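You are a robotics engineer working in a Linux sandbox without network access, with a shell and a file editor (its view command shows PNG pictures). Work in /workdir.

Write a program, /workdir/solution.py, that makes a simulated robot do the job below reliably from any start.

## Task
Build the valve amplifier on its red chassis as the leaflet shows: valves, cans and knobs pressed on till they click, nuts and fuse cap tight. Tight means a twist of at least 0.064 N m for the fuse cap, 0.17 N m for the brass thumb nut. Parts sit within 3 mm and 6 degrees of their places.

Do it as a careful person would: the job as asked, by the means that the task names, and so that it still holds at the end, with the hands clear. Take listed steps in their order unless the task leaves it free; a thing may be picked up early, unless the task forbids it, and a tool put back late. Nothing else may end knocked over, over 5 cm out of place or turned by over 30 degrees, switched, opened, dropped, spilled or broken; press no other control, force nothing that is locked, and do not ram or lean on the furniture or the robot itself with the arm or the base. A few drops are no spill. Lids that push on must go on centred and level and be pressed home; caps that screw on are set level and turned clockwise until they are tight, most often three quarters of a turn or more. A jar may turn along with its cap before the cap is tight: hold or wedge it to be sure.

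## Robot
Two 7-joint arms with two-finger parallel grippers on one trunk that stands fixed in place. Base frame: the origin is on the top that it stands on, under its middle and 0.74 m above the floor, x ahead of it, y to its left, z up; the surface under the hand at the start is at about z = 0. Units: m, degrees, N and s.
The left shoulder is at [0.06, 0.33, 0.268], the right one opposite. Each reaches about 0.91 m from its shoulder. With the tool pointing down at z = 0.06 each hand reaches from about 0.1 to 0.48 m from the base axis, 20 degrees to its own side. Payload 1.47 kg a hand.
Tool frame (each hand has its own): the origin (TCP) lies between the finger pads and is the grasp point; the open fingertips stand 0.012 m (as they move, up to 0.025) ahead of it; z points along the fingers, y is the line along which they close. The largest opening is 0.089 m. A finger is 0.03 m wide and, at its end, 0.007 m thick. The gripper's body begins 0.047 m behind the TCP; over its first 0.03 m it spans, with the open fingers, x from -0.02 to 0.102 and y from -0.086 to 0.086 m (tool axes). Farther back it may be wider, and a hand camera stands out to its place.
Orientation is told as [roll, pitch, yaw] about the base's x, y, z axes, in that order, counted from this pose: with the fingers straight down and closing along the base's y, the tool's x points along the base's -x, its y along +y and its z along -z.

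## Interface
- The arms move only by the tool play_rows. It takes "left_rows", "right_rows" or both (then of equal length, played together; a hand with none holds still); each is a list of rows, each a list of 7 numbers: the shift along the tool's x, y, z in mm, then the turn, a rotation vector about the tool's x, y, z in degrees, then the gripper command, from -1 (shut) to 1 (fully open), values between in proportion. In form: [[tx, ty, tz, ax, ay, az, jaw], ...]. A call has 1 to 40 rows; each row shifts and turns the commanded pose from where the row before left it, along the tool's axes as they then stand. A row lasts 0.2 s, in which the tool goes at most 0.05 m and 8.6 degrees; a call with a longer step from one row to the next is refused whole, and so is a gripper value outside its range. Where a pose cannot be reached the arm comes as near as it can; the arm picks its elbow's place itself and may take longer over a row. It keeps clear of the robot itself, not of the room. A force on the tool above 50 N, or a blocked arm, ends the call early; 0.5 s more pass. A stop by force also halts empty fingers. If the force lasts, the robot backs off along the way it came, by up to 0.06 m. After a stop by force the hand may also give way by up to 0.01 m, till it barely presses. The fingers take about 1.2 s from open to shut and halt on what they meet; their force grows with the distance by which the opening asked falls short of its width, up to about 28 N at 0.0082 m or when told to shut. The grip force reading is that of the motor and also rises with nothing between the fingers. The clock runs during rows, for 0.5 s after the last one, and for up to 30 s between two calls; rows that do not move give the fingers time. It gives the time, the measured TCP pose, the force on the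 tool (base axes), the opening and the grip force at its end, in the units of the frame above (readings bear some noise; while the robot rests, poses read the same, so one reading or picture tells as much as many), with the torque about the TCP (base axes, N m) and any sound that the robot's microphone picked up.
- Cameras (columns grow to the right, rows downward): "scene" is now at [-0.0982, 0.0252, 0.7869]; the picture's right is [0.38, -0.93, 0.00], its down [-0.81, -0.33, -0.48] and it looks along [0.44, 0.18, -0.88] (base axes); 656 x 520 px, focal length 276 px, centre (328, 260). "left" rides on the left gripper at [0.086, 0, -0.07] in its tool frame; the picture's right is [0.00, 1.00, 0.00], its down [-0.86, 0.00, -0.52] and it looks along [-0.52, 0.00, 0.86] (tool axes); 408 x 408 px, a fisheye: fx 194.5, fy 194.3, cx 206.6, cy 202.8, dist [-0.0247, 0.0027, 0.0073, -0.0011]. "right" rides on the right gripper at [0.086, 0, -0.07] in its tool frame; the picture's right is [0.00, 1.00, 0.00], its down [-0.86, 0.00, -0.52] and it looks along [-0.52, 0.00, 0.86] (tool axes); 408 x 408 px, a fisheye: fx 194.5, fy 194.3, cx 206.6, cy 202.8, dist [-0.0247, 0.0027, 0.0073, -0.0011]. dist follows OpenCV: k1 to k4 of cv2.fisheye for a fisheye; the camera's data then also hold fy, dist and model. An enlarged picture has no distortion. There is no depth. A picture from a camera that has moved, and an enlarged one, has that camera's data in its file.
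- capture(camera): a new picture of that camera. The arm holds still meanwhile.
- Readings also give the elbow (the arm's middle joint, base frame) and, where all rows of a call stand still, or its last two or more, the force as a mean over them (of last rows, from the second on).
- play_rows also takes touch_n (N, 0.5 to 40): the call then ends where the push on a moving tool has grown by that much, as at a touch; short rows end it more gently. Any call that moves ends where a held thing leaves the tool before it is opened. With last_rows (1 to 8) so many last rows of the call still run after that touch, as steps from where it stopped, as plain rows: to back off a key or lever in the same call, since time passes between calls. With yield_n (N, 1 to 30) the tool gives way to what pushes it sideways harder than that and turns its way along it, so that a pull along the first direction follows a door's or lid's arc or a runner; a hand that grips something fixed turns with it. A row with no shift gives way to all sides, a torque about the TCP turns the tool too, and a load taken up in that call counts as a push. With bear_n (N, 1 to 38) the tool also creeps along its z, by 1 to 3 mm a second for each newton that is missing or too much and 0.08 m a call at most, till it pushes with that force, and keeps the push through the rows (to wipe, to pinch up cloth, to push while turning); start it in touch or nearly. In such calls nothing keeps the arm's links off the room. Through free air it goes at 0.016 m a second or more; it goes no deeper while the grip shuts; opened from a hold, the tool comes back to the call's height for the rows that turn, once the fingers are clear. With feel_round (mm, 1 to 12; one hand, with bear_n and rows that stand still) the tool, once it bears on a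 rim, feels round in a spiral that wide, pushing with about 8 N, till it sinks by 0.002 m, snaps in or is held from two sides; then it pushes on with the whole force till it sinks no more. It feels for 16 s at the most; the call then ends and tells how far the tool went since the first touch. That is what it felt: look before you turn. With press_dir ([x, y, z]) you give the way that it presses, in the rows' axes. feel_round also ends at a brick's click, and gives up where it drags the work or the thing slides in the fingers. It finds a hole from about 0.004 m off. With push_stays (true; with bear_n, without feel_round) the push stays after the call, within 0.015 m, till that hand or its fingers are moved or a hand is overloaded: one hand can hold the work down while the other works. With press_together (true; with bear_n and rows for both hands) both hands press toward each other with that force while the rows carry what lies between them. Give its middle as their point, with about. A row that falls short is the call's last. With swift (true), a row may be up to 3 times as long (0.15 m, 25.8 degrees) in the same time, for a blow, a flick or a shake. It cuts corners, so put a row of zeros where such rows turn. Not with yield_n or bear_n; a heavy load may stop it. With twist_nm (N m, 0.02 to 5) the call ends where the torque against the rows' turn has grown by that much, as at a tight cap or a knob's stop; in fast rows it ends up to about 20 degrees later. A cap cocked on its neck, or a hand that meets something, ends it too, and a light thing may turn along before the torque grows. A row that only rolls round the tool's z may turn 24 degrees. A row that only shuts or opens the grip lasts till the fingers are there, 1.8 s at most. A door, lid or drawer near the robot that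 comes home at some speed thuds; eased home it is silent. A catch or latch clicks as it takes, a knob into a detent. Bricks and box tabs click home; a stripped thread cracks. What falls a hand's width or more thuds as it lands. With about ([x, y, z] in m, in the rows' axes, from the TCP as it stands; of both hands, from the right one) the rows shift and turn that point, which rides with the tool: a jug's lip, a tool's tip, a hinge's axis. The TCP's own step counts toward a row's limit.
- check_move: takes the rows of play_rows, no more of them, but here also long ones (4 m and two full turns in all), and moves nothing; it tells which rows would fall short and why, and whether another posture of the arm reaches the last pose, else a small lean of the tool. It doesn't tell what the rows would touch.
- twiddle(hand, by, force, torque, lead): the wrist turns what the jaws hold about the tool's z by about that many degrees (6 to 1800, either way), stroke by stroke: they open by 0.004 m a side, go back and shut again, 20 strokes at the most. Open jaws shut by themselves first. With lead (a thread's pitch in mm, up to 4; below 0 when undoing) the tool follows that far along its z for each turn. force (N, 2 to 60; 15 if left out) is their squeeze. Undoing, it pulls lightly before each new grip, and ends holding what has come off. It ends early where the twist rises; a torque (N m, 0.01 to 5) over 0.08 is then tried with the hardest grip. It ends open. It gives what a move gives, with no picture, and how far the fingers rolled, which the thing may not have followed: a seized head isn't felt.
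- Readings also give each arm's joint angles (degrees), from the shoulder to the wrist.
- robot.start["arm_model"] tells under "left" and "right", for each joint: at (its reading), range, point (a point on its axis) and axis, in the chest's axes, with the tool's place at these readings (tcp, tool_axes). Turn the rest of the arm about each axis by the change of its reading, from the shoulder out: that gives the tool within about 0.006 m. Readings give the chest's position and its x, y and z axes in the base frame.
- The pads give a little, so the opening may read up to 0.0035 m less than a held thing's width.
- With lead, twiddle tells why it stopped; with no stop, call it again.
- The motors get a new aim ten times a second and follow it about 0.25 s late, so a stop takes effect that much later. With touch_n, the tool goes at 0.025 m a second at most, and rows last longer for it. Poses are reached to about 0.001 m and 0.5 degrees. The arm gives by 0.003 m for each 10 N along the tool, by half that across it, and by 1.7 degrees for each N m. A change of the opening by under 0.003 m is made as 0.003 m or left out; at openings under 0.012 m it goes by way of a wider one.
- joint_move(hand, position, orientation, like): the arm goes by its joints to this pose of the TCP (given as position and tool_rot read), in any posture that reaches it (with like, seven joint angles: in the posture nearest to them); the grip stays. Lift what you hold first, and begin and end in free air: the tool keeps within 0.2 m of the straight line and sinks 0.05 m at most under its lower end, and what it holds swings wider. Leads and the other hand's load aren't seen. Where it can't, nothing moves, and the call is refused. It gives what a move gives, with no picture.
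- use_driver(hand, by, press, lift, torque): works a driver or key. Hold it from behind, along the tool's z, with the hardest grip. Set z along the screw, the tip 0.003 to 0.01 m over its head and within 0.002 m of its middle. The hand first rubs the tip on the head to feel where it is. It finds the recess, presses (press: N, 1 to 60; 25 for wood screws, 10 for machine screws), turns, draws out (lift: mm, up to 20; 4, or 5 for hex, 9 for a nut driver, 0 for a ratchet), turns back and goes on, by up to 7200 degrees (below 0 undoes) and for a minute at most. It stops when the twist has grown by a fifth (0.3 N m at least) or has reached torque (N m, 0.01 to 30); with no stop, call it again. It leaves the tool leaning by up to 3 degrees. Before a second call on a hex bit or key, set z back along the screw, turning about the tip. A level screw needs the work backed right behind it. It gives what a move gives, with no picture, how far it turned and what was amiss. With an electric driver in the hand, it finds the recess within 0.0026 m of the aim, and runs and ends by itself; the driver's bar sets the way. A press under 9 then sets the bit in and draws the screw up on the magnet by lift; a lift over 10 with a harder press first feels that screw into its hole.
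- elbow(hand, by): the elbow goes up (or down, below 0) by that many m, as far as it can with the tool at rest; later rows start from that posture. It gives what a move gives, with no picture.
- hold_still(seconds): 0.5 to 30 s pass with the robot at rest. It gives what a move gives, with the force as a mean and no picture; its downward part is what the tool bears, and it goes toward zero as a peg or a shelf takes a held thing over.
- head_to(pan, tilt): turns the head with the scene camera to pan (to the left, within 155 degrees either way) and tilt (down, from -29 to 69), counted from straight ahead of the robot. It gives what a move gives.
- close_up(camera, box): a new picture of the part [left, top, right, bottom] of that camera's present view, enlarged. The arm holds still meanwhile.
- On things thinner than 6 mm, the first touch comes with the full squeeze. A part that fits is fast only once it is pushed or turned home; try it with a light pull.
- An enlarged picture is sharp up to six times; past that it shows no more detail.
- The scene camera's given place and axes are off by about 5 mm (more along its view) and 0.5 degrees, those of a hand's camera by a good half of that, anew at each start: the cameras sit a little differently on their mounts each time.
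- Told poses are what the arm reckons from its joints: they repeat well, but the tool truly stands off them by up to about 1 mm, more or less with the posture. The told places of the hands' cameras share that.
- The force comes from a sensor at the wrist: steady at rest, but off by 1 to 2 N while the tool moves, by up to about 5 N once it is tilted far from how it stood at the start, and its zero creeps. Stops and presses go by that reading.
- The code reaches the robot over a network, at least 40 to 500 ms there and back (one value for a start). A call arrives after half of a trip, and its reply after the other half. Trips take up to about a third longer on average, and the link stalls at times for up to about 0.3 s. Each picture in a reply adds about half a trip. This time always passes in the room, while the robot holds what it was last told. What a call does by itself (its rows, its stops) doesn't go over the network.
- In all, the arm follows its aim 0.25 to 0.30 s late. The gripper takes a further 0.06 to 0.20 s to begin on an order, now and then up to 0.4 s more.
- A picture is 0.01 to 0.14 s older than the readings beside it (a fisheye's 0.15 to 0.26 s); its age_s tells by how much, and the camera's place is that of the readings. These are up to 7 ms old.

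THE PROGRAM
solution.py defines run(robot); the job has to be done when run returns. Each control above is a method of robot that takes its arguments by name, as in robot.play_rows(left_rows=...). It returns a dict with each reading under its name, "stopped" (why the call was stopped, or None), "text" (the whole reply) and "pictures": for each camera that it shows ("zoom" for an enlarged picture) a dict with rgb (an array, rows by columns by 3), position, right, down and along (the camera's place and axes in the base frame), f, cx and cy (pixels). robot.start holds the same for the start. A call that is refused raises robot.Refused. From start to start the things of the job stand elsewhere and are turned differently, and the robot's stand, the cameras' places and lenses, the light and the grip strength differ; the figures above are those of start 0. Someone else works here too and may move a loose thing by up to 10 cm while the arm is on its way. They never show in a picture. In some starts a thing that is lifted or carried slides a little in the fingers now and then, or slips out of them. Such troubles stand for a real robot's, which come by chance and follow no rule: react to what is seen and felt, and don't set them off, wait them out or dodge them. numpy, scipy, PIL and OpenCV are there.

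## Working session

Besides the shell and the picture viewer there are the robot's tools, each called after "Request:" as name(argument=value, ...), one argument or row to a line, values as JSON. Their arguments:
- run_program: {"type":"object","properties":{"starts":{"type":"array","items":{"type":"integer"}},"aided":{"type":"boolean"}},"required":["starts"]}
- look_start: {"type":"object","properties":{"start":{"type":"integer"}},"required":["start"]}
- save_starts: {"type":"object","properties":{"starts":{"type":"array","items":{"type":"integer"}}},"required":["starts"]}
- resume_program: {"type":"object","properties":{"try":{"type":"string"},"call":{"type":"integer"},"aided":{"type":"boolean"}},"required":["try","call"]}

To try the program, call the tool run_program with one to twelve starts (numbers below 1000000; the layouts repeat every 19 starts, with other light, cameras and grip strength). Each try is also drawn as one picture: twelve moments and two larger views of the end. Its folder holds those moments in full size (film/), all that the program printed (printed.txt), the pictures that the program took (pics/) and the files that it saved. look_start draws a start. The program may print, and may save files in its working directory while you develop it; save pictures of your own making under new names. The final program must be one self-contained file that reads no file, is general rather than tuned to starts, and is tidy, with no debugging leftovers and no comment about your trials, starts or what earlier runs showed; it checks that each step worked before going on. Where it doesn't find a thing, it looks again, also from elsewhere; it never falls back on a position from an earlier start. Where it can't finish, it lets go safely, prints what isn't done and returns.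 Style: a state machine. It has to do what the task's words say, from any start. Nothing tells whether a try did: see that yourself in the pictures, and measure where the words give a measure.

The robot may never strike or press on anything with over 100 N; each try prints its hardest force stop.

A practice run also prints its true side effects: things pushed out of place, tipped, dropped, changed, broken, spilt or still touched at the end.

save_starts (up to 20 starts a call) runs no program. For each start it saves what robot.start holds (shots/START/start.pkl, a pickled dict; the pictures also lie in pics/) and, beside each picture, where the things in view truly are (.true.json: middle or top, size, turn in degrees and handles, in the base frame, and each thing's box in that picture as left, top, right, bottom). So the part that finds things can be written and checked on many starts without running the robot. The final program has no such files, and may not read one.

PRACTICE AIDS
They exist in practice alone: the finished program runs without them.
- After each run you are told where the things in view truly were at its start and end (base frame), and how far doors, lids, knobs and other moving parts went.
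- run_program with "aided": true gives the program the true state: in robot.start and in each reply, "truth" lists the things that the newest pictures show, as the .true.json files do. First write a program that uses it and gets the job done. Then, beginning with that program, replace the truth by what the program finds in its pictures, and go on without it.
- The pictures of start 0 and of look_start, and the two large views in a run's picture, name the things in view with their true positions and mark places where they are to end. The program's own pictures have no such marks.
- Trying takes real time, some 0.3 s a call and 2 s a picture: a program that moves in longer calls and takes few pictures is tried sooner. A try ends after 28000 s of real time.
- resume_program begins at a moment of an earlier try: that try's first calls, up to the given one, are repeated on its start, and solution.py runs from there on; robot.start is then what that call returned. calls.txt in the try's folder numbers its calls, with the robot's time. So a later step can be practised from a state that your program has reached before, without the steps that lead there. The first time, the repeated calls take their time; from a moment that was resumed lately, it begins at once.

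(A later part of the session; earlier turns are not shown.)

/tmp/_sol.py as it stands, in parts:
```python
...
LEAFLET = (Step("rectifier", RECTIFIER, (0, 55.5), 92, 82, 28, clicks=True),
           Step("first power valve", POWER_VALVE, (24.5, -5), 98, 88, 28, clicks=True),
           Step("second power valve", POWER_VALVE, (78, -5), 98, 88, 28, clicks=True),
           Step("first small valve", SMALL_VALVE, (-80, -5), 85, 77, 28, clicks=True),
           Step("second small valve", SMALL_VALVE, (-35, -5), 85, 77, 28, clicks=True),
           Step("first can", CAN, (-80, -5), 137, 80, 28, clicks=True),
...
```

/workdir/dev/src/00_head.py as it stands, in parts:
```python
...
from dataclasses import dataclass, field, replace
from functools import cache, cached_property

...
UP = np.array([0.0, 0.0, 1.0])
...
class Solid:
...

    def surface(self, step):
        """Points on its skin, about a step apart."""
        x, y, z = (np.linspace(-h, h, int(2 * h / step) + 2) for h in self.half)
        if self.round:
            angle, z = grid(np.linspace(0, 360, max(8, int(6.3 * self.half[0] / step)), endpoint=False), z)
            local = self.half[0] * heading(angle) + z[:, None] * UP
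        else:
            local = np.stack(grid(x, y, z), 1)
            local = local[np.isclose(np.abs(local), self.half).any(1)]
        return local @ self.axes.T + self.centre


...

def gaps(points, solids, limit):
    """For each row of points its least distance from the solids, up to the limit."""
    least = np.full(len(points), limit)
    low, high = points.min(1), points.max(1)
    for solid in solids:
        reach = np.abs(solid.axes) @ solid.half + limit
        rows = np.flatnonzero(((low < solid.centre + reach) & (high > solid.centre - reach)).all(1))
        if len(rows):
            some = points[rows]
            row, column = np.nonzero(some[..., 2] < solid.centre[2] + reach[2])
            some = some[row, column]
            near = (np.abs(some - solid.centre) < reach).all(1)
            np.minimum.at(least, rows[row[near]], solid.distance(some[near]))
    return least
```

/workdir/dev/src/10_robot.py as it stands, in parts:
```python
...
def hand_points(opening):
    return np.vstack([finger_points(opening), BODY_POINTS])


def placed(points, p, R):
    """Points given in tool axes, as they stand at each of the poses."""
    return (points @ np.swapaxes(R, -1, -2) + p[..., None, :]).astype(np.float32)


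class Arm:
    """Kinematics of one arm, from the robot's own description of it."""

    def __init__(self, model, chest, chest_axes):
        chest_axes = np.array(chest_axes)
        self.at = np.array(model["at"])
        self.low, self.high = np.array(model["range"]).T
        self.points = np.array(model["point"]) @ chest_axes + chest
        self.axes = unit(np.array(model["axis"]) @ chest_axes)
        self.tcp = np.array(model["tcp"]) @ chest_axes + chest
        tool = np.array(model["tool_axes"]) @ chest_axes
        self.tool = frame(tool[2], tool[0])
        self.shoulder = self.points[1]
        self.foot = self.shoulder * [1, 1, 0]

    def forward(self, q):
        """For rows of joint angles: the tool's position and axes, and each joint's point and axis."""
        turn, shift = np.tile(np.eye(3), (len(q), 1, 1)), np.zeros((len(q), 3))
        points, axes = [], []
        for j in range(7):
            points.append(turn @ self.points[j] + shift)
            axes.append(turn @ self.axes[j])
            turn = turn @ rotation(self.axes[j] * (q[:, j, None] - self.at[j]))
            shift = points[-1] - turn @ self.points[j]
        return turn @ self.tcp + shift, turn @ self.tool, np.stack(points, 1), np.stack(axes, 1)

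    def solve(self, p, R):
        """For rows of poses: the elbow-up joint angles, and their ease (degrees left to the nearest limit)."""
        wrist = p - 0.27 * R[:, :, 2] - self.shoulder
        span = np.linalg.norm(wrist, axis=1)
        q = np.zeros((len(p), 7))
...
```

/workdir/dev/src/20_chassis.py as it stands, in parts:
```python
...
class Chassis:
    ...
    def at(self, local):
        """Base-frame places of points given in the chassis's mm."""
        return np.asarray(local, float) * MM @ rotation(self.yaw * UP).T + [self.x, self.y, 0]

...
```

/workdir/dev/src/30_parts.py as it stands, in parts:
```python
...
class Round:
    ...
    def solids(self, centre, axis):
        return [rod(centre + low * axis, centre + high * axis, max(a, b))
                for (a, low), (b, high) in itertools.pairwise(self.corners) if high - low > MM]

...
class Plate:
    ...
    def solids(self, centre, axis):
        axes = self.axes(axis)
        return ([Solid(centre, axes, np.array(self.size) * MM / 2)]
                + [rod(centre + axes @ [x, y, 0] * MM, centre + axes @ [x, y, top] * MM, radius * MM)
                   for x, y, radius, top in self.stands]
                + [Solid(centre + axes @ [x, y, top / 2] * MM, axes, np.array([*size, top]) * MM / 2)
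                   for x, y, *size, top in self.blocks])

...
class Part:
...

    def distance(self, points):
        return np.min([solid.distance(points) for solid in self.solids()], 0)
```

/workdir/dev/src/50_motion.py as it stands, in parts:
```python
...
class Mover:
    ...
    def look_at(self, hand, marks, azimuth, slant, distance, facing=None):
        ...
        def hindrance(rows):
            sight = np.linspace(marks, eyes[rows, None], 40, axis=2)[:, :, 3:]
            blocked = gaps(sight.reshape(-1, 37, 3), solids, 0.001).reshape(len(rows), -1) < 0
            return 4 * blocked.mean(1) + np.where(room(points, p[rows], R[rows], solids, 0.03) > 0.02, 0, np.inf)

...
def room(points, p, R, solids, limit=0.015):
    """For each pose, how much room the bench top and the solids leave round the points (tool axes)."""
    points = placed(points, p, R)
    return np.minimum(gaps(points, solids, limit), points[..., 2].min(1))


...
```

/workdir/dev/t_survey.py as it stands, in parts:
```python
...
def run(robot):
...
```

```bash
cd /workdir/dev; cat src/60_plan.py lib.py p1.py wrap.py both.sh
```

```text
# ---------------------------------------------------------------------------------------------- planning

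TIP = tip_depth(0.025)
PAD_CORNERS = np.array([[x, 0, z] for x in (-PAD_WIDTH / 2, PAD_WIDTH / 2) for z in (TIP - PAD_LENGTH, TIP)])
RELEASE = 0.010                 # how much wider than a part the fingers open to let go of it
PASSING, PUTTING_DOWN = 1.5, 6  # the costs of these detours; one unit is a little less room or a poorer grip


@dataclass
class Hold:
    """How a part lies in the fingers, in tool axes. The fields may have a row for each of many holds."""
    kind: Round | Plate
    centre: np.ndarray
    axis: np.ndarray
    width: np.ndarray
    cost: np.ndarray

    def __getitem__(self, rows):
        return Hold(self.kind, *(np.asarray(values)[rows] for values in (self.centre, self.axis, self.width, self.cost)))

    def tool_pose(self, centre, axes):
        """The tool's pose that gives the part this centre and these axes."""
        R = axes @ np.swapaxes(frame(self.axis, np.cross([0, 1, 0], self.axis) + 1e-3 * UP), -1, -2)
        return centre - (R @ self.centre[..., None])[..., 0], R

    def part(self, p, R):
        return Part(self.kind, p + R @ self.centre, R @ self.axis)

    def skin(self):
        return Part(self.kind, self.centre, self.axis).skin(0.008)

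    def as_taken(self, part, p, R):
        """This hold, as it comes out when the fingers close on the part at this pose and square it up."""
        if abs(self.axis[1]) > 0.5:
            return replace(self, centre=(part.centre - p) @ R * [1, 0, 1])
        axis = unit(part.axis @ R * [1, 0, 1])
        return replace(self, centre=(part.centre - p) @ R * [1, 0, 1], axis=axis * np.sign(axis @ self.axis))

    def pad_span(self):
        """From where to where the pads reach along the part's axis."""
        along = np.sum((PAD_CORNERS - self.centre[..., None, :]) * self.axis[..., None, :], -1)
        return along.min(-1), along.max(-1)


@cache
def holds_of(kind):
    """The ways of holding a kind of part, each with a cost for how little of the pads it uses."""
    if kind is GUARD:
        x, depth = grid(np.arange(-0.04, 0.041, 0.02), np.array([0.005, 0.0035, 0.002]))
        centres = np.c_[x, 0 * x, tip_depth(2 * kind.radius) - depth]
        return Hold(kind, centres, np.tile([1.0, 0, 0], (len(x), 1)), 0 * x + 2 * kind.radius, 30 * np.abs(x) + 0.002 / depth)
    reach, step = kind.length / 2, np.clip(kind.length / 12, 0.0015, 0.005)
    angle, along, beside = grid(np.radians(np.arange(0, 360, 15)), np.arange(-reach - 0.012, reach + 0.012, step),
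                                np.arange(-4, 5) * 0.003)
    axes = np.c_[np.sin(angle), 0 * angle, -np.cos(angle)]
    centres = TIP * UP - along[:, None] * axes - beside[:, None] * np.cross([0, 1, 0], axes)
    heights = np.arange(0.25 * MM - reach, reach, 0.5 * MM)
    x, _, z = np.moveaxis(centres[:, None] + heights[:, None] * axes[:, None], -1, 0)
    inside = np.minimum(PAD_WIDTH / 2 - np.abs(x), np.minimum(TIP - z, z - TIP + PAD_LENGTH))
    radii = kind.radius_at(heights) * (inside > 0)
    widths = 2 * radii.max(1)
    touching = (inside > 0) & (radii > widths[:, None] / 2 - 0.6 * MM)
    margin, contact = (inside * touching).max(1) + 1e-9, touching.sum(1) * 0.5 * MM + 1e-9
    off_centre = (x * touching).sum(1) * 0.5 * MM / contact
    costs = 0.5 * (0.004 / margin) ** 2 + 0.5 * (0.005 / contact) ** 2 + 0.3 * (off_centre / 0.01) ** 2 + 3 * np.abs(centres[:, 0])
    rows = (widths > 1.7 * kind.radius) & (costs < 2.5) & (z.min(1) - kind.radius * np.abs(axes[:, 0]) > -0.034)
    x, depth = grid(np.arange(-3, 4) * 0.003, np.array([0.004, 0.007]))
    by_the_ends = (np.c_[x, 0 * x, tip_depth(kind.length) - depth], np.tile([0.0, 1, 0], (len(x), 1)), 0 * x + kind.length,
                   1 + 50 * np.abs(x) + 0.002 / depth)
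    return Hold(kind, *(np.concatenate([some[rows], more]) for some, more in zip((centres, axes, widths, costs), by_the_ends)))


def attitudes(part):
    """All the axes of a part that come to the same."""
    if part.kind is GUARD:
        return frame(np.array([part.axis, -part.axis]), UP)
    return frame(part.axis, UP + [1e-3, 0, 0]) @ rotation(np.arange(0, 360, 10.0)[:, None] * UP)


def crowding(gap, enough):
    return np.where(gap < 0.5 * MM, np.inf, 2 * np.maximum(0, 1 - gap / enough) ** 2)


def leaning(R, most=52):
    lean = angle_between(R[..., 2], -UP)
    return np.where(lean > most, np.inf, (lean / 45) ** 2)


class Planner:
    """Chooses hands, holds and poses for one step of the leaflet."""

    def __init__(self, rig, bench, mover, step):
        self.rig, self.bench, self.mover, self.step = rig, bench, mover, step
        self.holds = holds_of(step.kind)
        self.failed_picks = []
        self.fitting_costs = {hand: self.costs_of_fitting(hand) for hand in OTHER}

    def strain(self, hand, p, R, openings, solids):
        """The cost of coming straight down to each pose: joints near their limits, and little room round the hand."""
        cost = shortfall(self.rig.arms[hand].solve(p, R)[1])
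        flat = [solid for solid in solids if solid.half[1] > 0.05 and solid.half[2] < 0.01]
        others = [solid for solid in solids if not any(solid is one for one in flat)]
        for opening in np.unique(openings):
            rows = np.flatnonzero(np.isfinite(cost) & (openings == opening))
            points = np.vstack([hand_points(opening), finger_points(max(opening - RELEASE, 0))])
            gap = np.full(len(p), 0.006)
            cost[rows] += crowding(room(points, p[rows], R[rows], flat, 0.003), 0.003) / 2
            for lift in (0, 0.015, 0.035, 0.06):
                rows = rows[np.isfinite(cost[rows]) & (gap[rows] > 0.5 * MM)]
                gap[rows] = np.minimum(gap[rows], gaps(placed(points, p[rows] + lift * UP, R[rows]), others, 0.006))
            cost += crowding(gap, 0.006)
        return cost

    def fitting_options(self, hand, holds):
        """For each of the holds and each way round, the tool's pose with the part at its place, and the cost."""
        target = self.bench.seated(self.step)
        axes = attitudes(target)
        index, way = grid(np.arange(len(holds.cost)), np.arange(len(axes)))
        p, R = holds[index].tool_pose(target.centre, axes[way])
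        cost = leaning(R) * (3 if self.step.clicks else 1)
        rows = np.flatnonzero(np.isfinite(cost))
        cost[rows] += self.strain(hand, p[rows], R[rows], holds.width[index[rows]] + RELEASE, self.mover.obstacles(hand))
        return p, R, cost

    def costs_of_fitting(self, hand):
        """The cost of fitting the part from each hold; only those that are square to the pads are gone into."""
        holds = self.holds
        beside = np.abs(np.cross(holds.centre - TIP * UP, holds.axis)[:, 1])
        upright = holds.axis[:, 2] < -0.99
        likely = np.where(upright, np.isin(np.rint(beside / MM), (0, 6)), (beside < 0.004) & (holds.axis[:, 2] < -0.7))
        rows = np.flatnonzero(likely & (holds.cost < 1.5) | (holds.kind is GUARD))
        costs = np.full(len(holds.cost), np.inf)
        costs[rows] = self.fitting_options(hand, holds[rows])[2].reshape(len(rows), -1).min(1)
        return costs

    def rule_out(self, hand, hold):
        """Remembers that the hand could not get to the place with a hold at this angle."""
        self.fitting_costs[hand][angle_between(self.holds.axis, hold.axis) < 8] = np.inf

    def fittings(self, hand, hold):
        """The poses in which the hand could fit the part as it holds it, the best first."""
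        p, R, cost = self.fitting_options(hand, hold[None])
        cost += angle_between(R[:, :, 0], self.rig.pose(hand)[1][:, 0]) / 1500
        return [(p[i], R[i]) for i, _ in itertools.islice(best_of(cost, p, R, lambda rows: 0), 8)]

    def passing_costs(self, hand, holds):
        """For each of the hand's holds and each of the other hand's, the cost of passing the part on and fitting it."""
        space = self.holds.pad_span()[0] - holds.pad_span()[1][:, None]
        cost = self.holds.cost + self.fitting_costs[OTHER[hand]] + np.clip(0.006 - space, 0, None) * 60
        awkward = PASSING + 0.4 * (holds.axis[:, :1] > 0.5)
        return np.where((space > 0) & (holds.axis[:, 2:] > -0.15) & (np.abs(holds.axis[:, 1:2]) < 0.5), cost + awkward, np.inf)

    def picks(self, part):
        """Yields ways to pick the part up, as (hand, hold, opening, pose), the best with what follows first."""
        holds, axes = self.holds, attitudes(part)
        index, way = grid(np.arange(len(holds.cost)), np.arange(len(axes)))
        p, R = holds[index].tool_pose(part.centre, axes[way])
        rows = np.isfinite(leaning(R)) & (placed(PAD_CORNERS, p, R)[..., 2].min(1) > -0.01)
        index, p, R = index[rows], p[rows], R[rows]
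        _, first, alike = np.unique(R.round(3).reshape(-1, 9) + 0, axis=0, return_index=True, return_inverse=True)
        cost = holds.cost[index] + 0.7 * leaning(R)
        for tried_p, tried_R in self.failed_picks:
            cost += 1.5 * ((np.linalg.norm(p - tried_p, axis=1) < 0.01) & (np.abs(np.abs(R) - np.abs(tried_R)).max((1, 2)) < 0.3))
        options = []
        for hand, arm in self.rig.arms.items():
            onward = np.minimum(self.fitting_costs[hand], self.passing_costs(hand, holds).min(1, initial=PUTTING_DOWN))
            in_reach = arm.solve(np.tile(part.centre, (len(first), 1)), R[first])[1][alike] > -10
            for play, toll in ((0.016, 0), (0.008, 0.3)):
                options.append((np.full(len(p), hand), np.minimum(holds.width[index] + play, FULL_OPENING), index, p, R,
                                np.where(in_reach, cost + onward[index] + toll, np.inf)))
        hands, openings, index, p, R, cost = map(np.concatenate, zip(*options))
        solids = {hand: self.mover.obstacles(hand, part) for hand in OTHER}

        def strain(rows):
            extra = np.zeros(len(rows))
            for hand in np.unique(hands[rows]):
                own = rows[hands[rows] == hand]
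                extra[hands[rows] == hand] = self.strain(hand, p[own], R[own], openings[own], solids[hand])
            return extra

        for i, _ in best_of(cost, p, R, strain, 8000):
            yield str(hands[i]), holds[index[i]], openings[i], (p[i], R[i])

    def handovers(self, hand, hold):
        """Yields the other hand's hold and both hands' poses for passing the part on in the air, the best first."""
        costs = self.passing_costs(hand, hold[None])[0]
        if costs.min() > PUTTING_DOWN:
            return
        taker, other = self.holds[costs.argmin()], OTHER[hand]
        points = {hand: hand_points(hold.width + RELEASE), other: hand_points(taker.width + 0.024)}
        own = cKDTree(placed(points[hand], *hold.tool_pose(np.zeros(3), np.eye(3))))
        turns = [turn for turn in (90, 270, 0, 180) if own.query(
            placed(points[other], *taker.tool_pose(np.zeros(3), rotation(turn * UP)))[np.abs(points[other][:, 2]) > 0.026])[0].min() > 0.008]
        y, swing, rise, roll, turn = grid([-0.06, 0.03], [-30, 0, 30], [0, 20, 45, 70], np.arange(0, 360, 15.0), turns)
        toward = heading(np.sign(self.rig.arms[other].foot[1]) * 90 + swing)
        axis = toward * np.cos(np.radians(rise))[:, None] + UP * np.sin(np.radians(rise))[:, None]
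        axes = frame(axis) @ rotation(roll[:, None] * UP)
        centres = np.c_[np.interp(rise, [0, 45], [0.35, 0.31]), y, 0.25 + 0 * y]
        poses = {hand: hold.tool_pose(centres, axes), other: taker.tool_pose(centres, axes @ rotation(turn[:, None] * UP))}
        cost = 0.5 * (turn % 180 == 0) + np.abs(swing) / 150 + sum(0.2 * leaning(R, 100) for _, R in poses.values())
        solids = self.bench.solids()

        def strain(rows):
            return sum(shortfall(self.rig.arms[who].solve(p[rows], R[rows])[1] / 2)
                       + crowding(room(points[who], p[rows], R[rows], solids, 0.03) - 0.01, 0.02) for who, (p, R) in poses.items())

        for i, _ in best_of(cost, *poses[hand], strain):
            yield taker, {who: (p[i], R[i]) for who, (p, R) in poses.items()}

    def resting_places(self, hand, hold):
        """Yields poses in which to set the part down on the bare bench, where both hands can get at it if may be."""
        kind, solids = hold.kind, self.mover.obstacles(hand)
        x, y = grid(np.arange(0.08, 0.5, 0.02), np.arange(-0.3, 0.7, 0.02))
        spots = np.c_[x, y, 0 * x + 0.004]
        free = gaps(spots[:, None], solids, 0.3) - np.hypot(kind.length / 2, kind.radius)
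        worth = np.where(free > 0.015, np.minimum(free, 0.05) * 40, -np.inf)
        for who, arm in self.rig.arms.items():
            worth -= np.minimum(shortfall(arm.solve(spots, pointing_down(bearing(spots - arm.foot) + 180))[1] / 2), 3 + 9 * (who == hand))
        rests = [(UP, 0), (-UP, 2)] * (kind is not GUARD) + [(heading(way), 1) for way in np.arange(0, 360, 45.0)]
        options = []
        for spot, (axis, toll) in itertools.product(np.argsort(-worth)[:40:4], rests):
            centre = spots[spot] * [1, 1, 0] - kind.underside(axis[None])[..., 2].min() * UP
            p, R = hold.tool_pose(centre, attitudes(Part(kind, centre, axis)))
            options.append((p, R, toll - worth[spot] + leaning(R, 60)))
        p, R, cost = map(np.concatenate, zip(*options))
        openings = np.full(len(p), min(hold.width + RELEASE, FULL_OPENING))
        for i, _ in best_of(cost, p, R, lambda rows: self.strain(hand, p[rows] + 0.002 * UP, R[rows], openings[rows], solids)):
            yield p[i], R[i]

    def strokes(self):
        """Yields (hand, first pose, angle) of the longest turns that a hand can give the screwed part, the best first."""
        part = self.bench.seated(self.step)
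        depth = part.kind.length / 2 - min(0.6 * part.kind.length, 0.016)
        bearings = np.arange(0, -720, -5.0)
        R = pointing_down(bearings)
        p = np.tile(part.centre + (depth + TIP) * UP, (len(R), 1))
        options = []
        for hand in OTHER:
            strain = self.strain(hand, p, R, np.full(len(p), 2 * part.kind.radius + RELEASE), self.mover.obstacles(hand))
            for first, count in itertools.product(range(72), (4, 6, 8, 10, 12, 16, 20, 24, 30, 36, 44, 52, 60)):
                options.append((strain[first:first + count + 1].max() + 6 / np.sqrt(count), hand, first, count))
        tried = []
        for cost, hand, first, count in sorted(options):
            if np.isfinite(cost) and not any(hand == who and (start - first) % 72 + span <= count for who, start, span in tried):
                tried.append((hand, first, count))
                yield hand, (p[first], R[first]), 5.0 * count
import glob,pickle,json,sys,os,time
import numpy as np
def build(ns):
    src=''.join(open(f).read() for f in sorted(glob.glob('/workdir/dev/src/*.py')))
    open('/tmp/_sol.py','w').write(src)
    exec(compile(src,'/tmp/_sol.py','exec'),ns)
def logpath(S):
    return sorted(glob.glob(f'/workdir/runs/01[567]_start{S}/log.pkl'))[-1]
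def loadlog(S): return pickle.load(open(logpath(S),'rb'))
def truth(S):
    th={}
    for f in glob.glob(f'/workdir/shots/{S%19}/pics/*.true.json'):
        for t in json.load(open(f))['things']: th[(t['name'],tuple(t['centre']))]=t
    return list(th.values())
REG={'right':(0.25,-0.12),'left':(0.29,0.50)}
def survey_views(S,h,ns,step=0.0007):
    cal=pickle.load(open('/workdir/dev/cal.pkl','rb')); log=loadlog(S)
    return [ns['View']([l[2] for l in log if l[0]==f'sur{k}' and l[1]==h],cam(cal[S][1][h]),np.r_[REG[h],0],0.22,step) for k in(0,1)]
def kind_of(name,ns):
    for k,v in {'rectifier':'RECTIFIER','power':'POWER_VALVE','small valve':'SMALL_VALVE','screening':'CAN','cap':'CAP','knob':'KNOB','nut':'NUT','guard':'GUARD','fuse':'FUSE'}.items():
        if k in name and 'board' not in name: return ns[v]
def draw(view,part,ns,px=180,half=None,gain=1,text=''):
    import cv2
    k=part.kind; half=half or (k.length/2+0.012)
    c=view.pixels(part.centre); s=half/view.step*1.08; M=np.array([[0,-1,0],[-1,0,0]],float)*0
    sc=px/(2*s); M=np.array([[-sc,0,px/2+c[0]*sc],[0,-sc,px/2+c[1]*sc]])
    im=cv2.warpAffine(np.clip(view.colours*gain,0,255).astype(np.uint8),M,(px,px),flags=cv2.INTER_CUBIC)
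    tw=ns['unit'](view.eye-part.centre); F,a=k.showing(part.axis[None],tw[None]); F=F[0]; a=[c[0] for c in a] if hasattr(k,'profile') else a
    for p,o in zip(view.pixels(a[0]@F.T+part.centre),a[2]):
        q=M@np.r_[p,1]; cv2.circle(im,(int(round(q[0]*16)),int(round(q[1]*16))),12,(255,0,0) if o else (0,255,0),-1,cv2.LINE_AA,4)
    cv2.putText(im,text,(1,10),0,0.36,(255,0,255),1,cv2.LINE_AA)
    return im
def sheet(ims,name='m',width=1800):
    from PIL import Image
    n=width//ims[0].shape[1]//2*2; ims=list(ims)
    while len(ims)%n: ims.append(ims[0]*0)
    Image.fromarray(np.vstack([np.hstack(ims[i:i+n]) for i in range(0,len(ims),n)])).save(f'/workdir/pics/{name}.png')

def cam(e,wood=(5.05,.43,0)):
    import types
    return types.SimpleNamespace(error=e,wood=np.array(wood))

def startof(S): return pickle.load(open(f'/workdir/shots/{S%19}/start.pkl','rb'))
def arms(S,ns):
    st=startof(S); return [ns['Arm'](st['arm_model'][h],st['chest position'],st['chest axes']) for h in('left','right')]
class FakeRobot:
    class Refused(Exception): pass
    def __init__(s,S): s.start=startof(S)
def world(S,ns):
    rig=ns['Rig'](FakeRobot(S)); b=ns['Bench'](rig.arms.values()); d=pickle.load(open(f'/workdir/dev/bench{S}.pkl','rb'))
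    K={k.name:k for k in ns.values() if isinstance(k,(ns['Round'],ns['Plate']))}; P=ns['Part']
    b.chassis=ns['Chassis'](*d['chassis']); b.leaflet=ns['Solid'](**d['leaflet']); b.cloth=d['cloth'] and ns['Solid'](**d['cloth'])
    b.boards={K[n]:P(K[n],c,a) for n,c,a in d['boards']}; b.loose=[P(K[n],c,a,s) for n,c,a,s in d['loose']]+b.in_stands(ns['FUSE'])
    return rig,b,ns['Mover'](rig,b)
from lib import *
build(globals()); G=globals()
cv2.setNumThreads(1)
np.set_printoptions(precision=1,suppress=True,linewidth=200)
def hs(h): return 'end' if abs(h.axis[1])>.5 else f'phi{np.degrees(np.arctan2(h.axis[0],-h.axis[2])):.0f} pads[{h.pad_span()[0]*1e3:.0f},{h.pad_span()[1]*1e3:.0f}] c{h.cost:.1f}'
V=os.environ.get('V')
for S in map(int,sys.argv[1:]):
    rig,b,mv=world(S,G); T=time.time()
    for st in LEAFLET:
        t0=time.time(); pl=Planner(rig,b,mv,st); t1=time.time()
        part=max((p for p in b.loose if p.kind is st.kind),key=lambda p:p.score)
        if abs(part.axis[2])>.975: part.axis=UP*np.sign(part.axis[2])
        o=f'{S} {st.name:18s} {part.centre*1e3} t{angle_between(part.axis,UP):.0f} fit[{pl.fitting_costs["left"].min():.1f},{pl.fitting_costs["right"].min():.1f}]'; flag=False
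        for rep in range(3):
            g=next(pl.picks(part),None)
            if g is None: o+=' NO PICK'; flag=True; b.loose.remove(part); break
            hand,hold,op,pose=g; sc=pl.strain(hand,pose[0][None],pose[1][None],np.array([op]),mv.obstacles(hand,part))[0]; b.loose.remove(part)
            o+=f' | {hand[0].upper()} {hs(hold)} lean{angle_between(pose[1][:,2],-UP):.0f} play{(op-hold.width)*1e3:.0f} s{sc:.1f}'; flag|=sc>1
            f=pl.fittings(hand,hold)
            if f: o+=' FIT'; flag|=hold.axis[2]>-.99 and st.kind is not GUARD; break
            h=next(pl.handovers(hand,hold),None)
            if h: 
                o+=f' PASS {hs(h[0])} '+' '.join(f'{w[0]}:{angle_between(R[:,2],-UP):.0f}/{rig.arms[w].solve(p[None],R[None])[1][0]:.0f}' for w,(p,R) in h[1].items())+f' y.y={abs(h[1]["left"][1][:,1]@h[1]["right"][1][:,1]):.0f}'; flag|=h[0].axis[2]>-.99; break
            r=next(pl.resting_places(hand,hold),None); flag=True
            if r is None: o+=' NO REST'; break
            part=hold.part(*r); b.loose.append(part); o+=f' PUT {part.centre*1e3}'
        if st.twist:
            k=next(pl.strokes(),None); o+=f' stroke {k and (k[0],k[2])}'; flag|=k is None or k[2]<(60 if st.kind is NUT else 30)
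        b.fitted.append(st)
        if V or flag: print(o,f'{t1-t0:.1f}+{time.time()-t1:.1f}s',flush=True)
    print(S,f'total {time.time()-T:.0f}s')


# ---- development wrapper
import pickle as _pk, time as _tm, traceback as _tb
class _W:
    def __init__(s,robot):
        s._r=robot; s.start=robot.start; s.Refused=robot.Refused; s.n=0; s.f=open('log.txt','w'); s.t=0
    def note(s,*a): print(f'   [{s.n}]',*a,file=s.f,flush=True)
    def __getattr__(s,name):
        def f(**kw):
            try: r=getattr(s._r,name)(**kw)
            except s._r.Refused as e: s.note('REFUSED',name,e); raise
            s.n+=1
            hs=[h for h in('left','right') if h+'_rows' in kw or kw.get('hand')==h]
            a={k:(len(v) if k.endswith('rows') and not isinstance(v,int) else np.round(v,2).tolist() if not isinstance(v,(str,bool)) else v) for k,v in kw.items() if k!='box'}
            ex=[l[:330].split('; the commanded')[0] for l in r['text'].split('\n') if not l.startswith(('left_','right_','time','chest','head pan','left joints','right joints'))]
            o=''
            if 'left_position' in r:
                s.t=r['time']
                for h in hs: o+=f" {h[0].upper()} {(np.array(r[h+'_position'])*1000).round(1).tolist()} {r[h+'_tool_rot']} F{r[h+'_ft_force']} T{r[h+'_wrist_torque']} w{r[h+'_grip_width']*1000:.1f}/{r[h+'_grip_force']} q{np.round(r[h+'_joint angles']).astype(int).tolist()}"
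            print(s.n,f'{s.t:.1f}',name,' '.join(f'{k}={v}' for k,v in a.items()),o.replace(', ',','),*(ex if name!='close_up' else []),file=s.f,flush=True)
            return r
        return f
_run=run
def run(robot):
    global DEV
    DEV=_W(robot)
    try: _run(DEV)
    except Exception:
        print(_tb.format_exc()[-700:])
export OMP_NUM_THREADS=1 OPENBLAS_NUM_THREADS=1; python $1 $(seq 100 109) > /tmp/a.txt 2>/tmp/a.err & python $1 $(seq 110 118) > /tmp/b.txt 2>/tmp/b.err; wait; cat /tmp/a.txt /tmp/b.txt; grep -hv '^T ' /tmp/a.err /tmp/b.err | tail
```

View /workdir/start0/pics/000_scene.png

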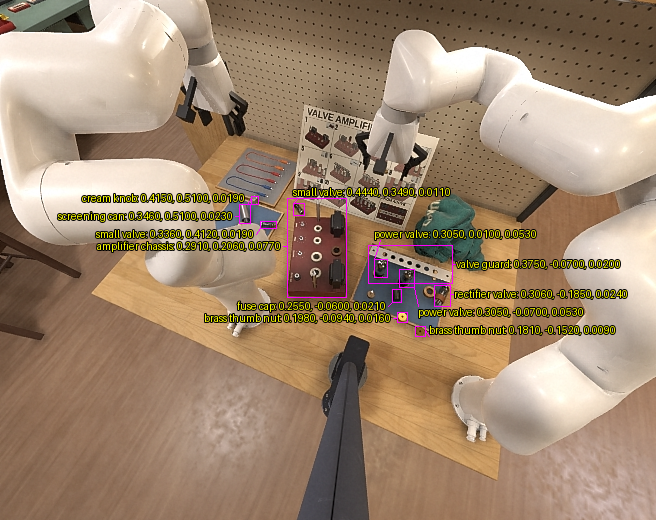

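```bash
cd /workdir/dev; export OMP_NUM_THREADS=1; V=1 timeout 550 python -c "
import cProfile,pstats,sys
sys.argv=['p1.py','101']
src=open('p1.py').read().replace('for st in LEAFLET:','for st in LEAFLET[:4]:')
cProfile.run(src,'/tmp/prof')
pstats.Stats('/tmp/prof').sort_stats('cumtime').print_stats(22)
" 2>&1 | cut -c1-200 | head -60
```

```text
101 rectifier          [ 305.  -186.    23.7] t88 fit[0.0,0.0] | L phi-90 pads[-33,-3] c1.0 lean20 play16 s0.0 PASS phi0 pads[7,44] c0.1 l:45/29 r:45/24 y.y=0 10.2+1.8s
101 first power valve  [305.7 -70.4  53.5] t0 fit[0.0,0.0] | R phi0 pads[-9,28] c0.0 lean0 play16 s0.0 FIT 11.4+0.3s
101 second power valve [305.2 -23.2  23.9] t90 fit[0.0,0.0] | L phi-105 pads[-48,-9] c0.5 lean18 play16 s0.1 PASS phi0 pads[1,38] c0.1 l:60/26 r:45/24 y.y=0 11.0+0.8s
101 first small valve  [259.4 586.4  18.8] t92 fit[0.3,0.0] | L phi-90 pads[-32,-2] c0.4 lean2 play16 s0.0 PASS phi0 pads[7,44] c0.2 l:45/29 r:45/24 y.y=0 11.5+0.3s
101 total 47s
Sat Dec 26 21:42:37 2026    /tmp/prof

         2957172 function calls (2940663 primitive calls) in 47.978 seconds

   Ordered by: cumulative time
   List reduced from 2631 to 22 due to restriction <22>

   ncalls  tottime  percall  cumtime  percall filename:lineno(function)
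    523/1    0.007    0.000   47.982   47.982 {built-in method builtins.exec}
      108    0.060    0.001   46.308    0.429 /tmp/_sol.py:1458(strain)
       12    0.003    0.000   44.246    3.687 /tmp/_sol.py:1474(fitting_options)
        4    0.000    0.000   44.201   11.050 /tmp/_sol.py:1452(__init__)
        8    0.001    0.000   44.118    5.515 /tmp/_sol.py:1485(costs_of_fitting)
      981   13.484    0.014   37.715    0.038 /tmp/_sol.py:109(gaps)
    91399   21.178    0.000   21.178    0.000 {method 'reduce' of 'numpy.ufunc' objects}
     6764    0.005    0.000    8.036    0.001 {method 'max' of 'numpy.ndarray' objects}
     1485    0.002    0.000    7.852    0.005 {method 'min' of 'numpy.ndarray' objects}
      201    0.002    0.000    7.143    0.036 /tmp/_sol.py:1200(room)
     1000    4.873    0.005    5.301    0.005 /tmp/_sol.py:178(placed)
    60943    0.026    0.000    5.180    0.000 {method 'all' of 'numpy.ndarray' objects}
      152    0.502    0.003    3.400    0.022 /tmp/_sol.py:209(solve)
       88    0.000    0.000    2.959    0.034 {built-in method builtins.next}
        8    0.016    0.002    2.794    0.349 /tmp/_sol.py:1513(picks)
    61158    2.654    0.000    2.654    0.000 {method 'nonzero' of 'numpy.ndarray' objects}
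       26    0.003    0.000    2.340    0.090 /tmp/_sol.py:1206(best_of)
```

```bash
cd /workdir/dev; python - <<'EOF'
import re
p='src/00_head.py'; s=open(p).read()
old=s[s.index("    def distance(self, points):"):s.index("    def surface(self, step):")]
new='''    def distance(self, points):
        x, y, z = np.abs(np.tensordot(self.axes, points - self.centre, (0, -1)))
        x, y = (-1.0, np.sqrt(x * x + y * y)) if self.round else (x, y)
        over = [x - self.half[0], y - self.half[1], z - self.half[2]]
        return np.sqrt(sum(np.maximum(each, 0) ** 2 for each in over)) + np.minimum(reduce(np.maximum, over), 0)

'''
s=s.replace(old,new)
old=s[s.index("def gaps(points, solids, limit):"):]
new='''def placed(points, p, R):
    """Points given in tool axes, as they stand at each of the poses."""
    return points @ np.swapaxes(R, -1, -2) + p[..., None, :]


def clearance(points, solids):
    return np.min([solid.distance(points) for solid in solids], 0)


def bunched(points):
    """The points in equal bunches of near neighbours."""
    bunches = np.resize(points, (1, 1 << len(points).bit_length(), 3))
    while bunches.shape[1] > 64:
        widest = np.ptp(bunches, axis=1).argmax(1)[:, None, None]
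        order = np.argsort(np.take_along_axis(bunches, widest, 2), 1)
        bunches = np.take_along_axis(bunches, order, 1).reshape(2 * len(bunches), -1, 3)
    return bunches


def gaps(points, p, R, solids, limit):
    """For each pose, the least distance of the points (tool axes) from the solids, up to the limit."""
    bunches = bunched(points)
    middles = bunches.mean(1)
    radii = np.linalg.norm(bunches - middles[:, None], axis=2).max(1)
    middles, least = placed(middles, p, R), np.full(len(p), limit)
    low, high = middles.min(0, initial=9), middles.max(0, initial=-9)
    for solid in solids:
        reach = np.abs(solid.axes) @ solid.half + limit + radii[:, None]
        some = np.flatnonzero(((low < solid.centre + reach) & (high > solid.centre - reach)).all(1))
        pose, k = np.nonzero((solid.distance(middles[:, some]) - radii[some] < least[:, None]) & (least[:, None] > -0.005))
        np.minimum.at(least, pose, solid.distance(placed(bunches[some[k]], p[pose], R[pose])).min(1))
    return least


'''
s=s.replace(old,new).replace("from functools import cache, cached_property","from functools import cache, cached_property, reduce")
open(p,'w').write(s)
p='src/10_robot.py'; s=open(p).read()
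old=s[s.index("def placed(points, p, R):"):s.index("class Arm:")]
s=s.replace(old,''); open(p,'w').write(s)
p='src/30_parts.py'; s=open(p).read()
s=s.replace("return np.min([solid.distance(points) for solid in self.solids()], 0)","return clearance(points, self.solids())"); open(p,'w').write(s)
p='src/50_motion.py'; s=open(p).read()
s=s.replace("""            blocked = gaps(sight.reshape(-1, 37, 3), solids, 0.001).reshape(len(rows), -1) < 0
""","""            blocked = clearance(sight, solids).min(2) < 0
""")
s=s.replace("""    points = placed(points, p, R)
    return np.minimum(gaps(points, solids, limit), points[..., 2].min(1))""","""    return np.minimum(gaps(points, p, R, solids, limit), (R[:, 2] @ points.T).min(1) + p[:, 2])""")
open(p,'w').write(s)
p='src/60_plan.py'; s=open(p).read()
s=s.replace("gaps(placed(points, p[rows] + lift * UP, R[rows]), others, 0.006)","gaps(points, p[rows] + lift * UP, R[rows], others, 0.006)")
s=s.replace("gaps(spots[:, None], solids, 0.3)","clearance(spots, solids)")
open(p,'w').write(s)
EOF
export OMP_NUM_THREADS=1; V=1 timeout 550 python -c "
import cProfile,pstats,sys
sys.argv=['p1.py','101']
src=open('p1.py').read().replace('for st in LEAFLET:','for st in LEAFLET[:6]:')
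cProfile.run(src,'/tmp/prof')
pstats.Stats('/tmp/prof').sort_stats('cumtime').print_stats(16)
print(len(hand_points(0.03)))
" 2>&1 | cut -c1-200 | head -60
```

```text
101 rectifier          [ 305.  -186.    23.7] t88 fit[0.0,0.0] | L phi-90 pads[-33,-3] c1.0 lean20 play16 s0.0 PASS phi0 pads[7,44] c0.1 l:45/29 r:45/24 y.y=0 1.2+5.6s
101 first power valve  [305.7 -70.4  53.5] t0 fit[0.0,0.0] | R phi0 pads[-9,28] c0.0 lean0 play16 s0.0 FIT 1.3+0.3s
101 second power valve [305.2 -23.2  23.9] t90 fit[0.0,0.0] | L phi-105 pads[-48,-9] c0.5 lean18 play16 s0.1 PASS phi0 pads[1,38] c0.1 l:60/26 r:45/24 y.y=0 1.8+1.9s
101 first small valve  [259.4 586.4  18.8] t92 fit[0.3,0.0] | L phi-90 pads[-32,-2] c0.4 lean2 play16 s0.0 PASS phi0 pads[7,44] c0.2 l:45/29 r:45/24 y.y=0 1.7+0.3s
101 second small valve [115.6 547.9  10.3] t88 fit[0.3,0.0] | L phi-90 pads[-27,3] c1.0 lean10 play16 s0.3 PASS phi0 pads[7,44] c0.2 l:45/29 r:45/24 y.y=0 2.0+1.8s
101 first can          [235.7 412.1  22.1] t91 fit[0.2,0.0] | L phi-105 pads[-43,-4] c0.2 lean14 play16 s0.0 PASS phi0 pads[6,43] c0.1 l:60/27 r:45/24 y.y=0 2.8+0.4s
101 total 21s
Sat Dec 26 21:43:51 2026    /tmp/prof

         9678441 function calls (9660486 primitive calls) in 21.537 seconds

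   Ordered by: cumulative time
   List reduced from 2655 to 16 due to restriction <16>

   ncalls  tottime  percall  cumtime  percall filename:lineno(function)
    523/1    0.007    0.000   21.541   21.541 {built-in method builtins.exec}
      136    0.048    0.000   19.431    0.143 /tmp/_sol.py:1468(strain)
     1205    2.158    0.002   14.285    0.012 /tmp/_sol.py:126(gaps)
       18    0.004    0.000   10.813    0.601 /tmp/_sol.py:1484(fitting_options)
        6    0.000    0.000   10.775    1.796 /tmp/_sol.py:1462(__init__)
       12    0.001    0.000   10.666    0.889 /tmp/_sol.py:1495(costs_of_fitting)
       92    0.000    0.000    9.680    0.105 {built-in method builtins.next}
       12    0.021    0.002    9.430    0.786 /tmp/_sol.py:1523(picks)
       36    0.004    0.000    8.833    0.245 /tmp/_sol.py:1216(best_of)
       67    0.006    0.000    8.649    0.129 /tmp/_sol.py:1544(strain)
   142148    2.707    0.000    6.567    0.000 /tmp/_sol.py:79(distance)
      204    0.752    0.004    5.069    0.025 /tmp/_sol.py:220(solve)
     1205    0.041    0.000    2.609    0.002 /tmp/_sol.py:116(bunched)
     3504    1.672    0.000    2.480    0.001 /tmp/_sol.py:209(forward)
   192729    2.370    0.000    2.370    0.000 {method 'reduce' of 'numpy.ufunc' objects}


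1681
```

```bash
cd /workdir; ls runs/010_start*/ runs/009_start*/ | head -60; for f in runs/010_start*/log.txt; do echo $f; grep -n -i "twist\|twiddle" $f | cut -c1-420 | head -30; done 2>/dev/null | head -80
```

```text
runs/009_start24/:
calls.txt
film
film.png
pics
printed.txt
solution.py

runs/009_start43/:
calls.txt
film
film.png
pics
printed.txt
solution.py

runs/009_start5/:
calls.txt
film
film.png
pics
printed.txt
solution.py

runs/009_start62/:
calls.txt
film
film.png
pics
printed.txt
solution.py

runs/010_start24/:
calls.txt
film
film.png
pics
printed.txt
solution.py

runs/010_start43/:
calls.txt
film
film.png
pics
printed.txt
solution.py

runs/010_start5/:
calls.txt
film
film.png
pics
printed.txt
solution.py

runs/010_start62/:
calls.txt
film
film.png
runs/010_start*/log.txt
```

```bash
cd /workdir; for f in runs/009_start*/printed.txt runs/010_start*/printed.txt; do echo "== $f $(wc -l < $f)"; grep -i "twist\|twiddle\|turn\b\|stroke" $f | cut -c1-330 | head -24; done | head -90
```

```text
== runs/009_start24/printed.txt 43
54 twiddle t 63.5 r [268.8, 106.9, 177.2] [0.0, 0.0, -140.1] F [-0.2, -0.4, 0.7] T [-0.01, -0.01, 0.0] w 0.0 22.4 fingers rolled: 0.0 strokes: 0 stopped: the jaws are shut, and hold nothing
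['head pan, tilt: [28.5, 66.3]', 'fingers rolled: 0.0', 'strokes: 0', 'stopped: the jaws are shut, and hold nothing']
56 twiddle t 65.6 r [268.9, 107.0, 177.3] [-0.1, 0.1, -140.1] F [-0.1, -0.1, 0.2] T [0.0, -0.01, 0.01] w 0.0 22.4 fingers rolled: 0.0 strokes: 0 stopped: the jaws are shut, and hold nothing
['head pan, tilt: [28.5, 66.3]', 'fingers rolled: 0.0', 'strokes: 0', 'stopped: the jaws are shut, and hold nothing']
58 twiddle t 67.8 r [268.9, 107.1, 177.3] [-0.1, 0.1, -140.1] F [-0.2, -0.1, 0.2] T [0.0, -0.03, 0.0] w 0.0 23.0 fingers rolled: 0.0 strokes: 0 stopped: the jaws are shut, and hold nothing
['head pan, tilt: [28.5, 66.3]', 'fingers rolled: 0.0', 'strokes: 0', 'stopped: the jaws are shut, and hold nothing']
60 twiddle t 70.0 r [268.9, 107.1, 177.3] [-0.1, 0.1, -140.1] F [-0.2, 0.0, 0.3] T [0.0, -0.02, 0.01] w 0.0 22.1 fingers rolled: 0.0 strokes: 0 stopped: the jaws are shut, and hold nothing
['head pan, tilt: [28.5, 66.3]', 'fingers rolled: 0.0', 'strokes: 0', 'stopped: the jaws are shut, and hold nothing']
== runs/009_start43/printed.txt 40
== runs/009_start5/printed.txt 56
== runs/009_start62/printed.txt 42
57 twiddle t 100.1 l [216.1, 132.6, 100.7] [-0.4, 0.1, 78.9] F [-0.1, 0.3, -0.4] T [-0.03, -0.01, 0.0] w 0.0347 0.1 fingers rolled: 270.0 strokes: 6
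59 twiddle t 112.0 l [215.9, 132.1, 100.6] [-0.3, 0.4, 67.5] F [0.2, -0.1, 0.1] T [0.01, 0.02, 0.0] w 0.0347 0.0 fingers rolled: 11.0 strokes: 2 stopped: the twist at the wrist rose to the torque asked for
61 twiddle t 123.9 l [216.0, 132.4, 100.4] [-0.3, 0.9, 66.9] F [0.0, 0.1, -0.3] T [0.0, 0.0, 0.01] w 0.0347 0.0 fingers rolled: 1.0 strokes: 2 stopped: the twist at the wrist rose to the torque asked for
== runs/010_start24/printed.txt 33
35 turn t 57.4 r [270.3, 106.0, 172.8] [0.1, 0.1, -160.1] F [-1.4, -1.9, 4.9] T [-0.03, -0.01, 0.03] w 0.024 28.0
37 turn t 60.1 r [270.3, 105.9, 172.3] [-0.3, -0.2, 99.8] F [-0.3, -0.6, 3.1] T [-0.02, 0.01, 0.03] w 0.024 27.8
40 turn t 64.5 r [269.7, 106.2, 171.2] [0.0, -0.3, 30.3] F [-0.2, 0.3, 0.1] T [-0.04, -0.03, 0.0] w 0.036 0.1
42 turn t 73.6 r [270.3, 105.8, 170.4] [0.0, 0.1, 149.8] F [-0.9, -0.7, 3.1] T [-0.01, -0.03, 0.02] w 0.0228 28.6
44 turn t 74.5 r [270.2, 105.8, 170.4] [-0.1, 0.3, 146.9] F [-0.7, -0.8, 3.1] T [-0.05, -0.02, 0.03] w 0.0228 28.2
45 turn t 75.3 r [270.3, 105.8, 170.4] [-0.1, 0.1, 143.9] F [-0.9, -1.0, 3.6] T [-0.06, -0.03, 0.03] w 0.0228 28.2
46 turn t 76.0 r [270.3, 105.8, 170.4] [0.0, 0.1, 140.8] F [-0.8, -0.8, 3.2] T [-0.08, -0.06, 0.04] w 0.0228 28.2
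47 turn t 76.8 r [270.4, 105.8, 170.4] [-0.2, 0.2, 138.1] F [-0.3, -1.0, 3.4] T [0.0, 0.0, 0.03] w 0.0228 28.0
48 turn t 77.5 r [270.4, 105.8, 170.4] [-0.2, 0.2, 135.0] F [-0.7, -1.4, 3.0] T [0.02, -0.06, 0.03] w 0.0228 27.9
49 turn t 78.3 r [270.4, 105.8, 170.4] [-0.2, 0.2, 131.9] F [0.0, -1.2, 3.2] T [-0.01, 0.01, 0.03] w 0.0228 28.0
50 turn t 79.1 r [270.4, 105.8, 170.4] [-0.2, 0.3, 129.3] F [-0.4, -1.1, 3.0] T [0.01, -0.04, 0.03] w 0.0228 27.5
51 turn t 79.8 r [270.4, 105.7, 170.4] [-0.2, 0.0, 125.9] F [-0.2, -0.8, 3.1] T [-0.05, -0.02, 0.03] w 0.0228 27.3
52 turn t 80.6 r [270.4, 105.7, 170.4] [-0.2, 0.0, 123.1] F [-0.6, -1.1, 3.0] T [-0.02, -0.05, 0.03] w 0.0228 28.5
53 turn t 81.4 r [270.4, 105.7, 170.4] [-0.2, 0.0, 120.0] F [-0.7, -0.9, 3.0] T [-0.04, -0.06, 0.03] w 0.0228 27.8
54 turn t 82.1 r [270.4, 105.7, 170.3] [-0.2, 0.0, 117.0] F [-0.6, -0.9, 3.2] T [-0.03, -0.02, 0.02] w 0.0228 28.1
55 turn t 82.9 r [270.4, 105.7, 170.3] [-0.2, 0.0, 114.1] F [-0.9, -1.0, 3.2] T [-0.01, -0.05, 0.03] w 0.0228 27.8
== runs/010_start43/printed.txt 26
57 turn t 97.9 l [216.1, 136.3, 93.1] [-0.2, 0.3, -26.8] F [-0.2, -0.1, 0.2] T [0.02, -0.03, 0.0] w 0.0312 0.1 stopped in row 11 (left hand): the torque grew by the amount asked
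== runs/010_start5/printed.txt 26
    T={h:s.trace(h,w,step,turn) for h,w in(('left',left),('right',right)) if w}
== runs/010_start62/printed.txt 38
66 turn t 108.2 l [274.4, 107.2, 177.3] [0.3, -0.9, -108.0] F [0.2, -1.9, 9.0] T [-0.01, 0.05, -0.03] w 0.0 20.2 left hand out of reach, approached as far as the arm can: row 4 (row 4: joint 2, 7 at its end (1 is at the shoulder); short by 0.0 m and 12.0 degrees) the left forearm leant on something, up to 11 N hardest press of b
69 turn t 112.0 l [275.9, 109.1, 177.2] [0.1, 0.5, 172.4] F [-0.2, -0.1, -0.4] T [0.02, -0.02, -0.01] w 0.0361 0.0 the left forearm leant on something, up to 8 N hardest press of base, trunk or arm so far: 52 N stops so far: 4
71 turn t 120.2 l [273.9, 108.6, 177.7] [0.4, -1.7, -107.2] F [0.4, -0.2, 0.0] T [0.02, 0.06, 0.0] w 0.0 0.1 hardest press of base, trunk or arm so far: 52 N stops so far: 5, the hardest at 50 N stopped in row 28 (left hand): the force on the tool passed its limit at 50 N (the readings are from after the stop)
```

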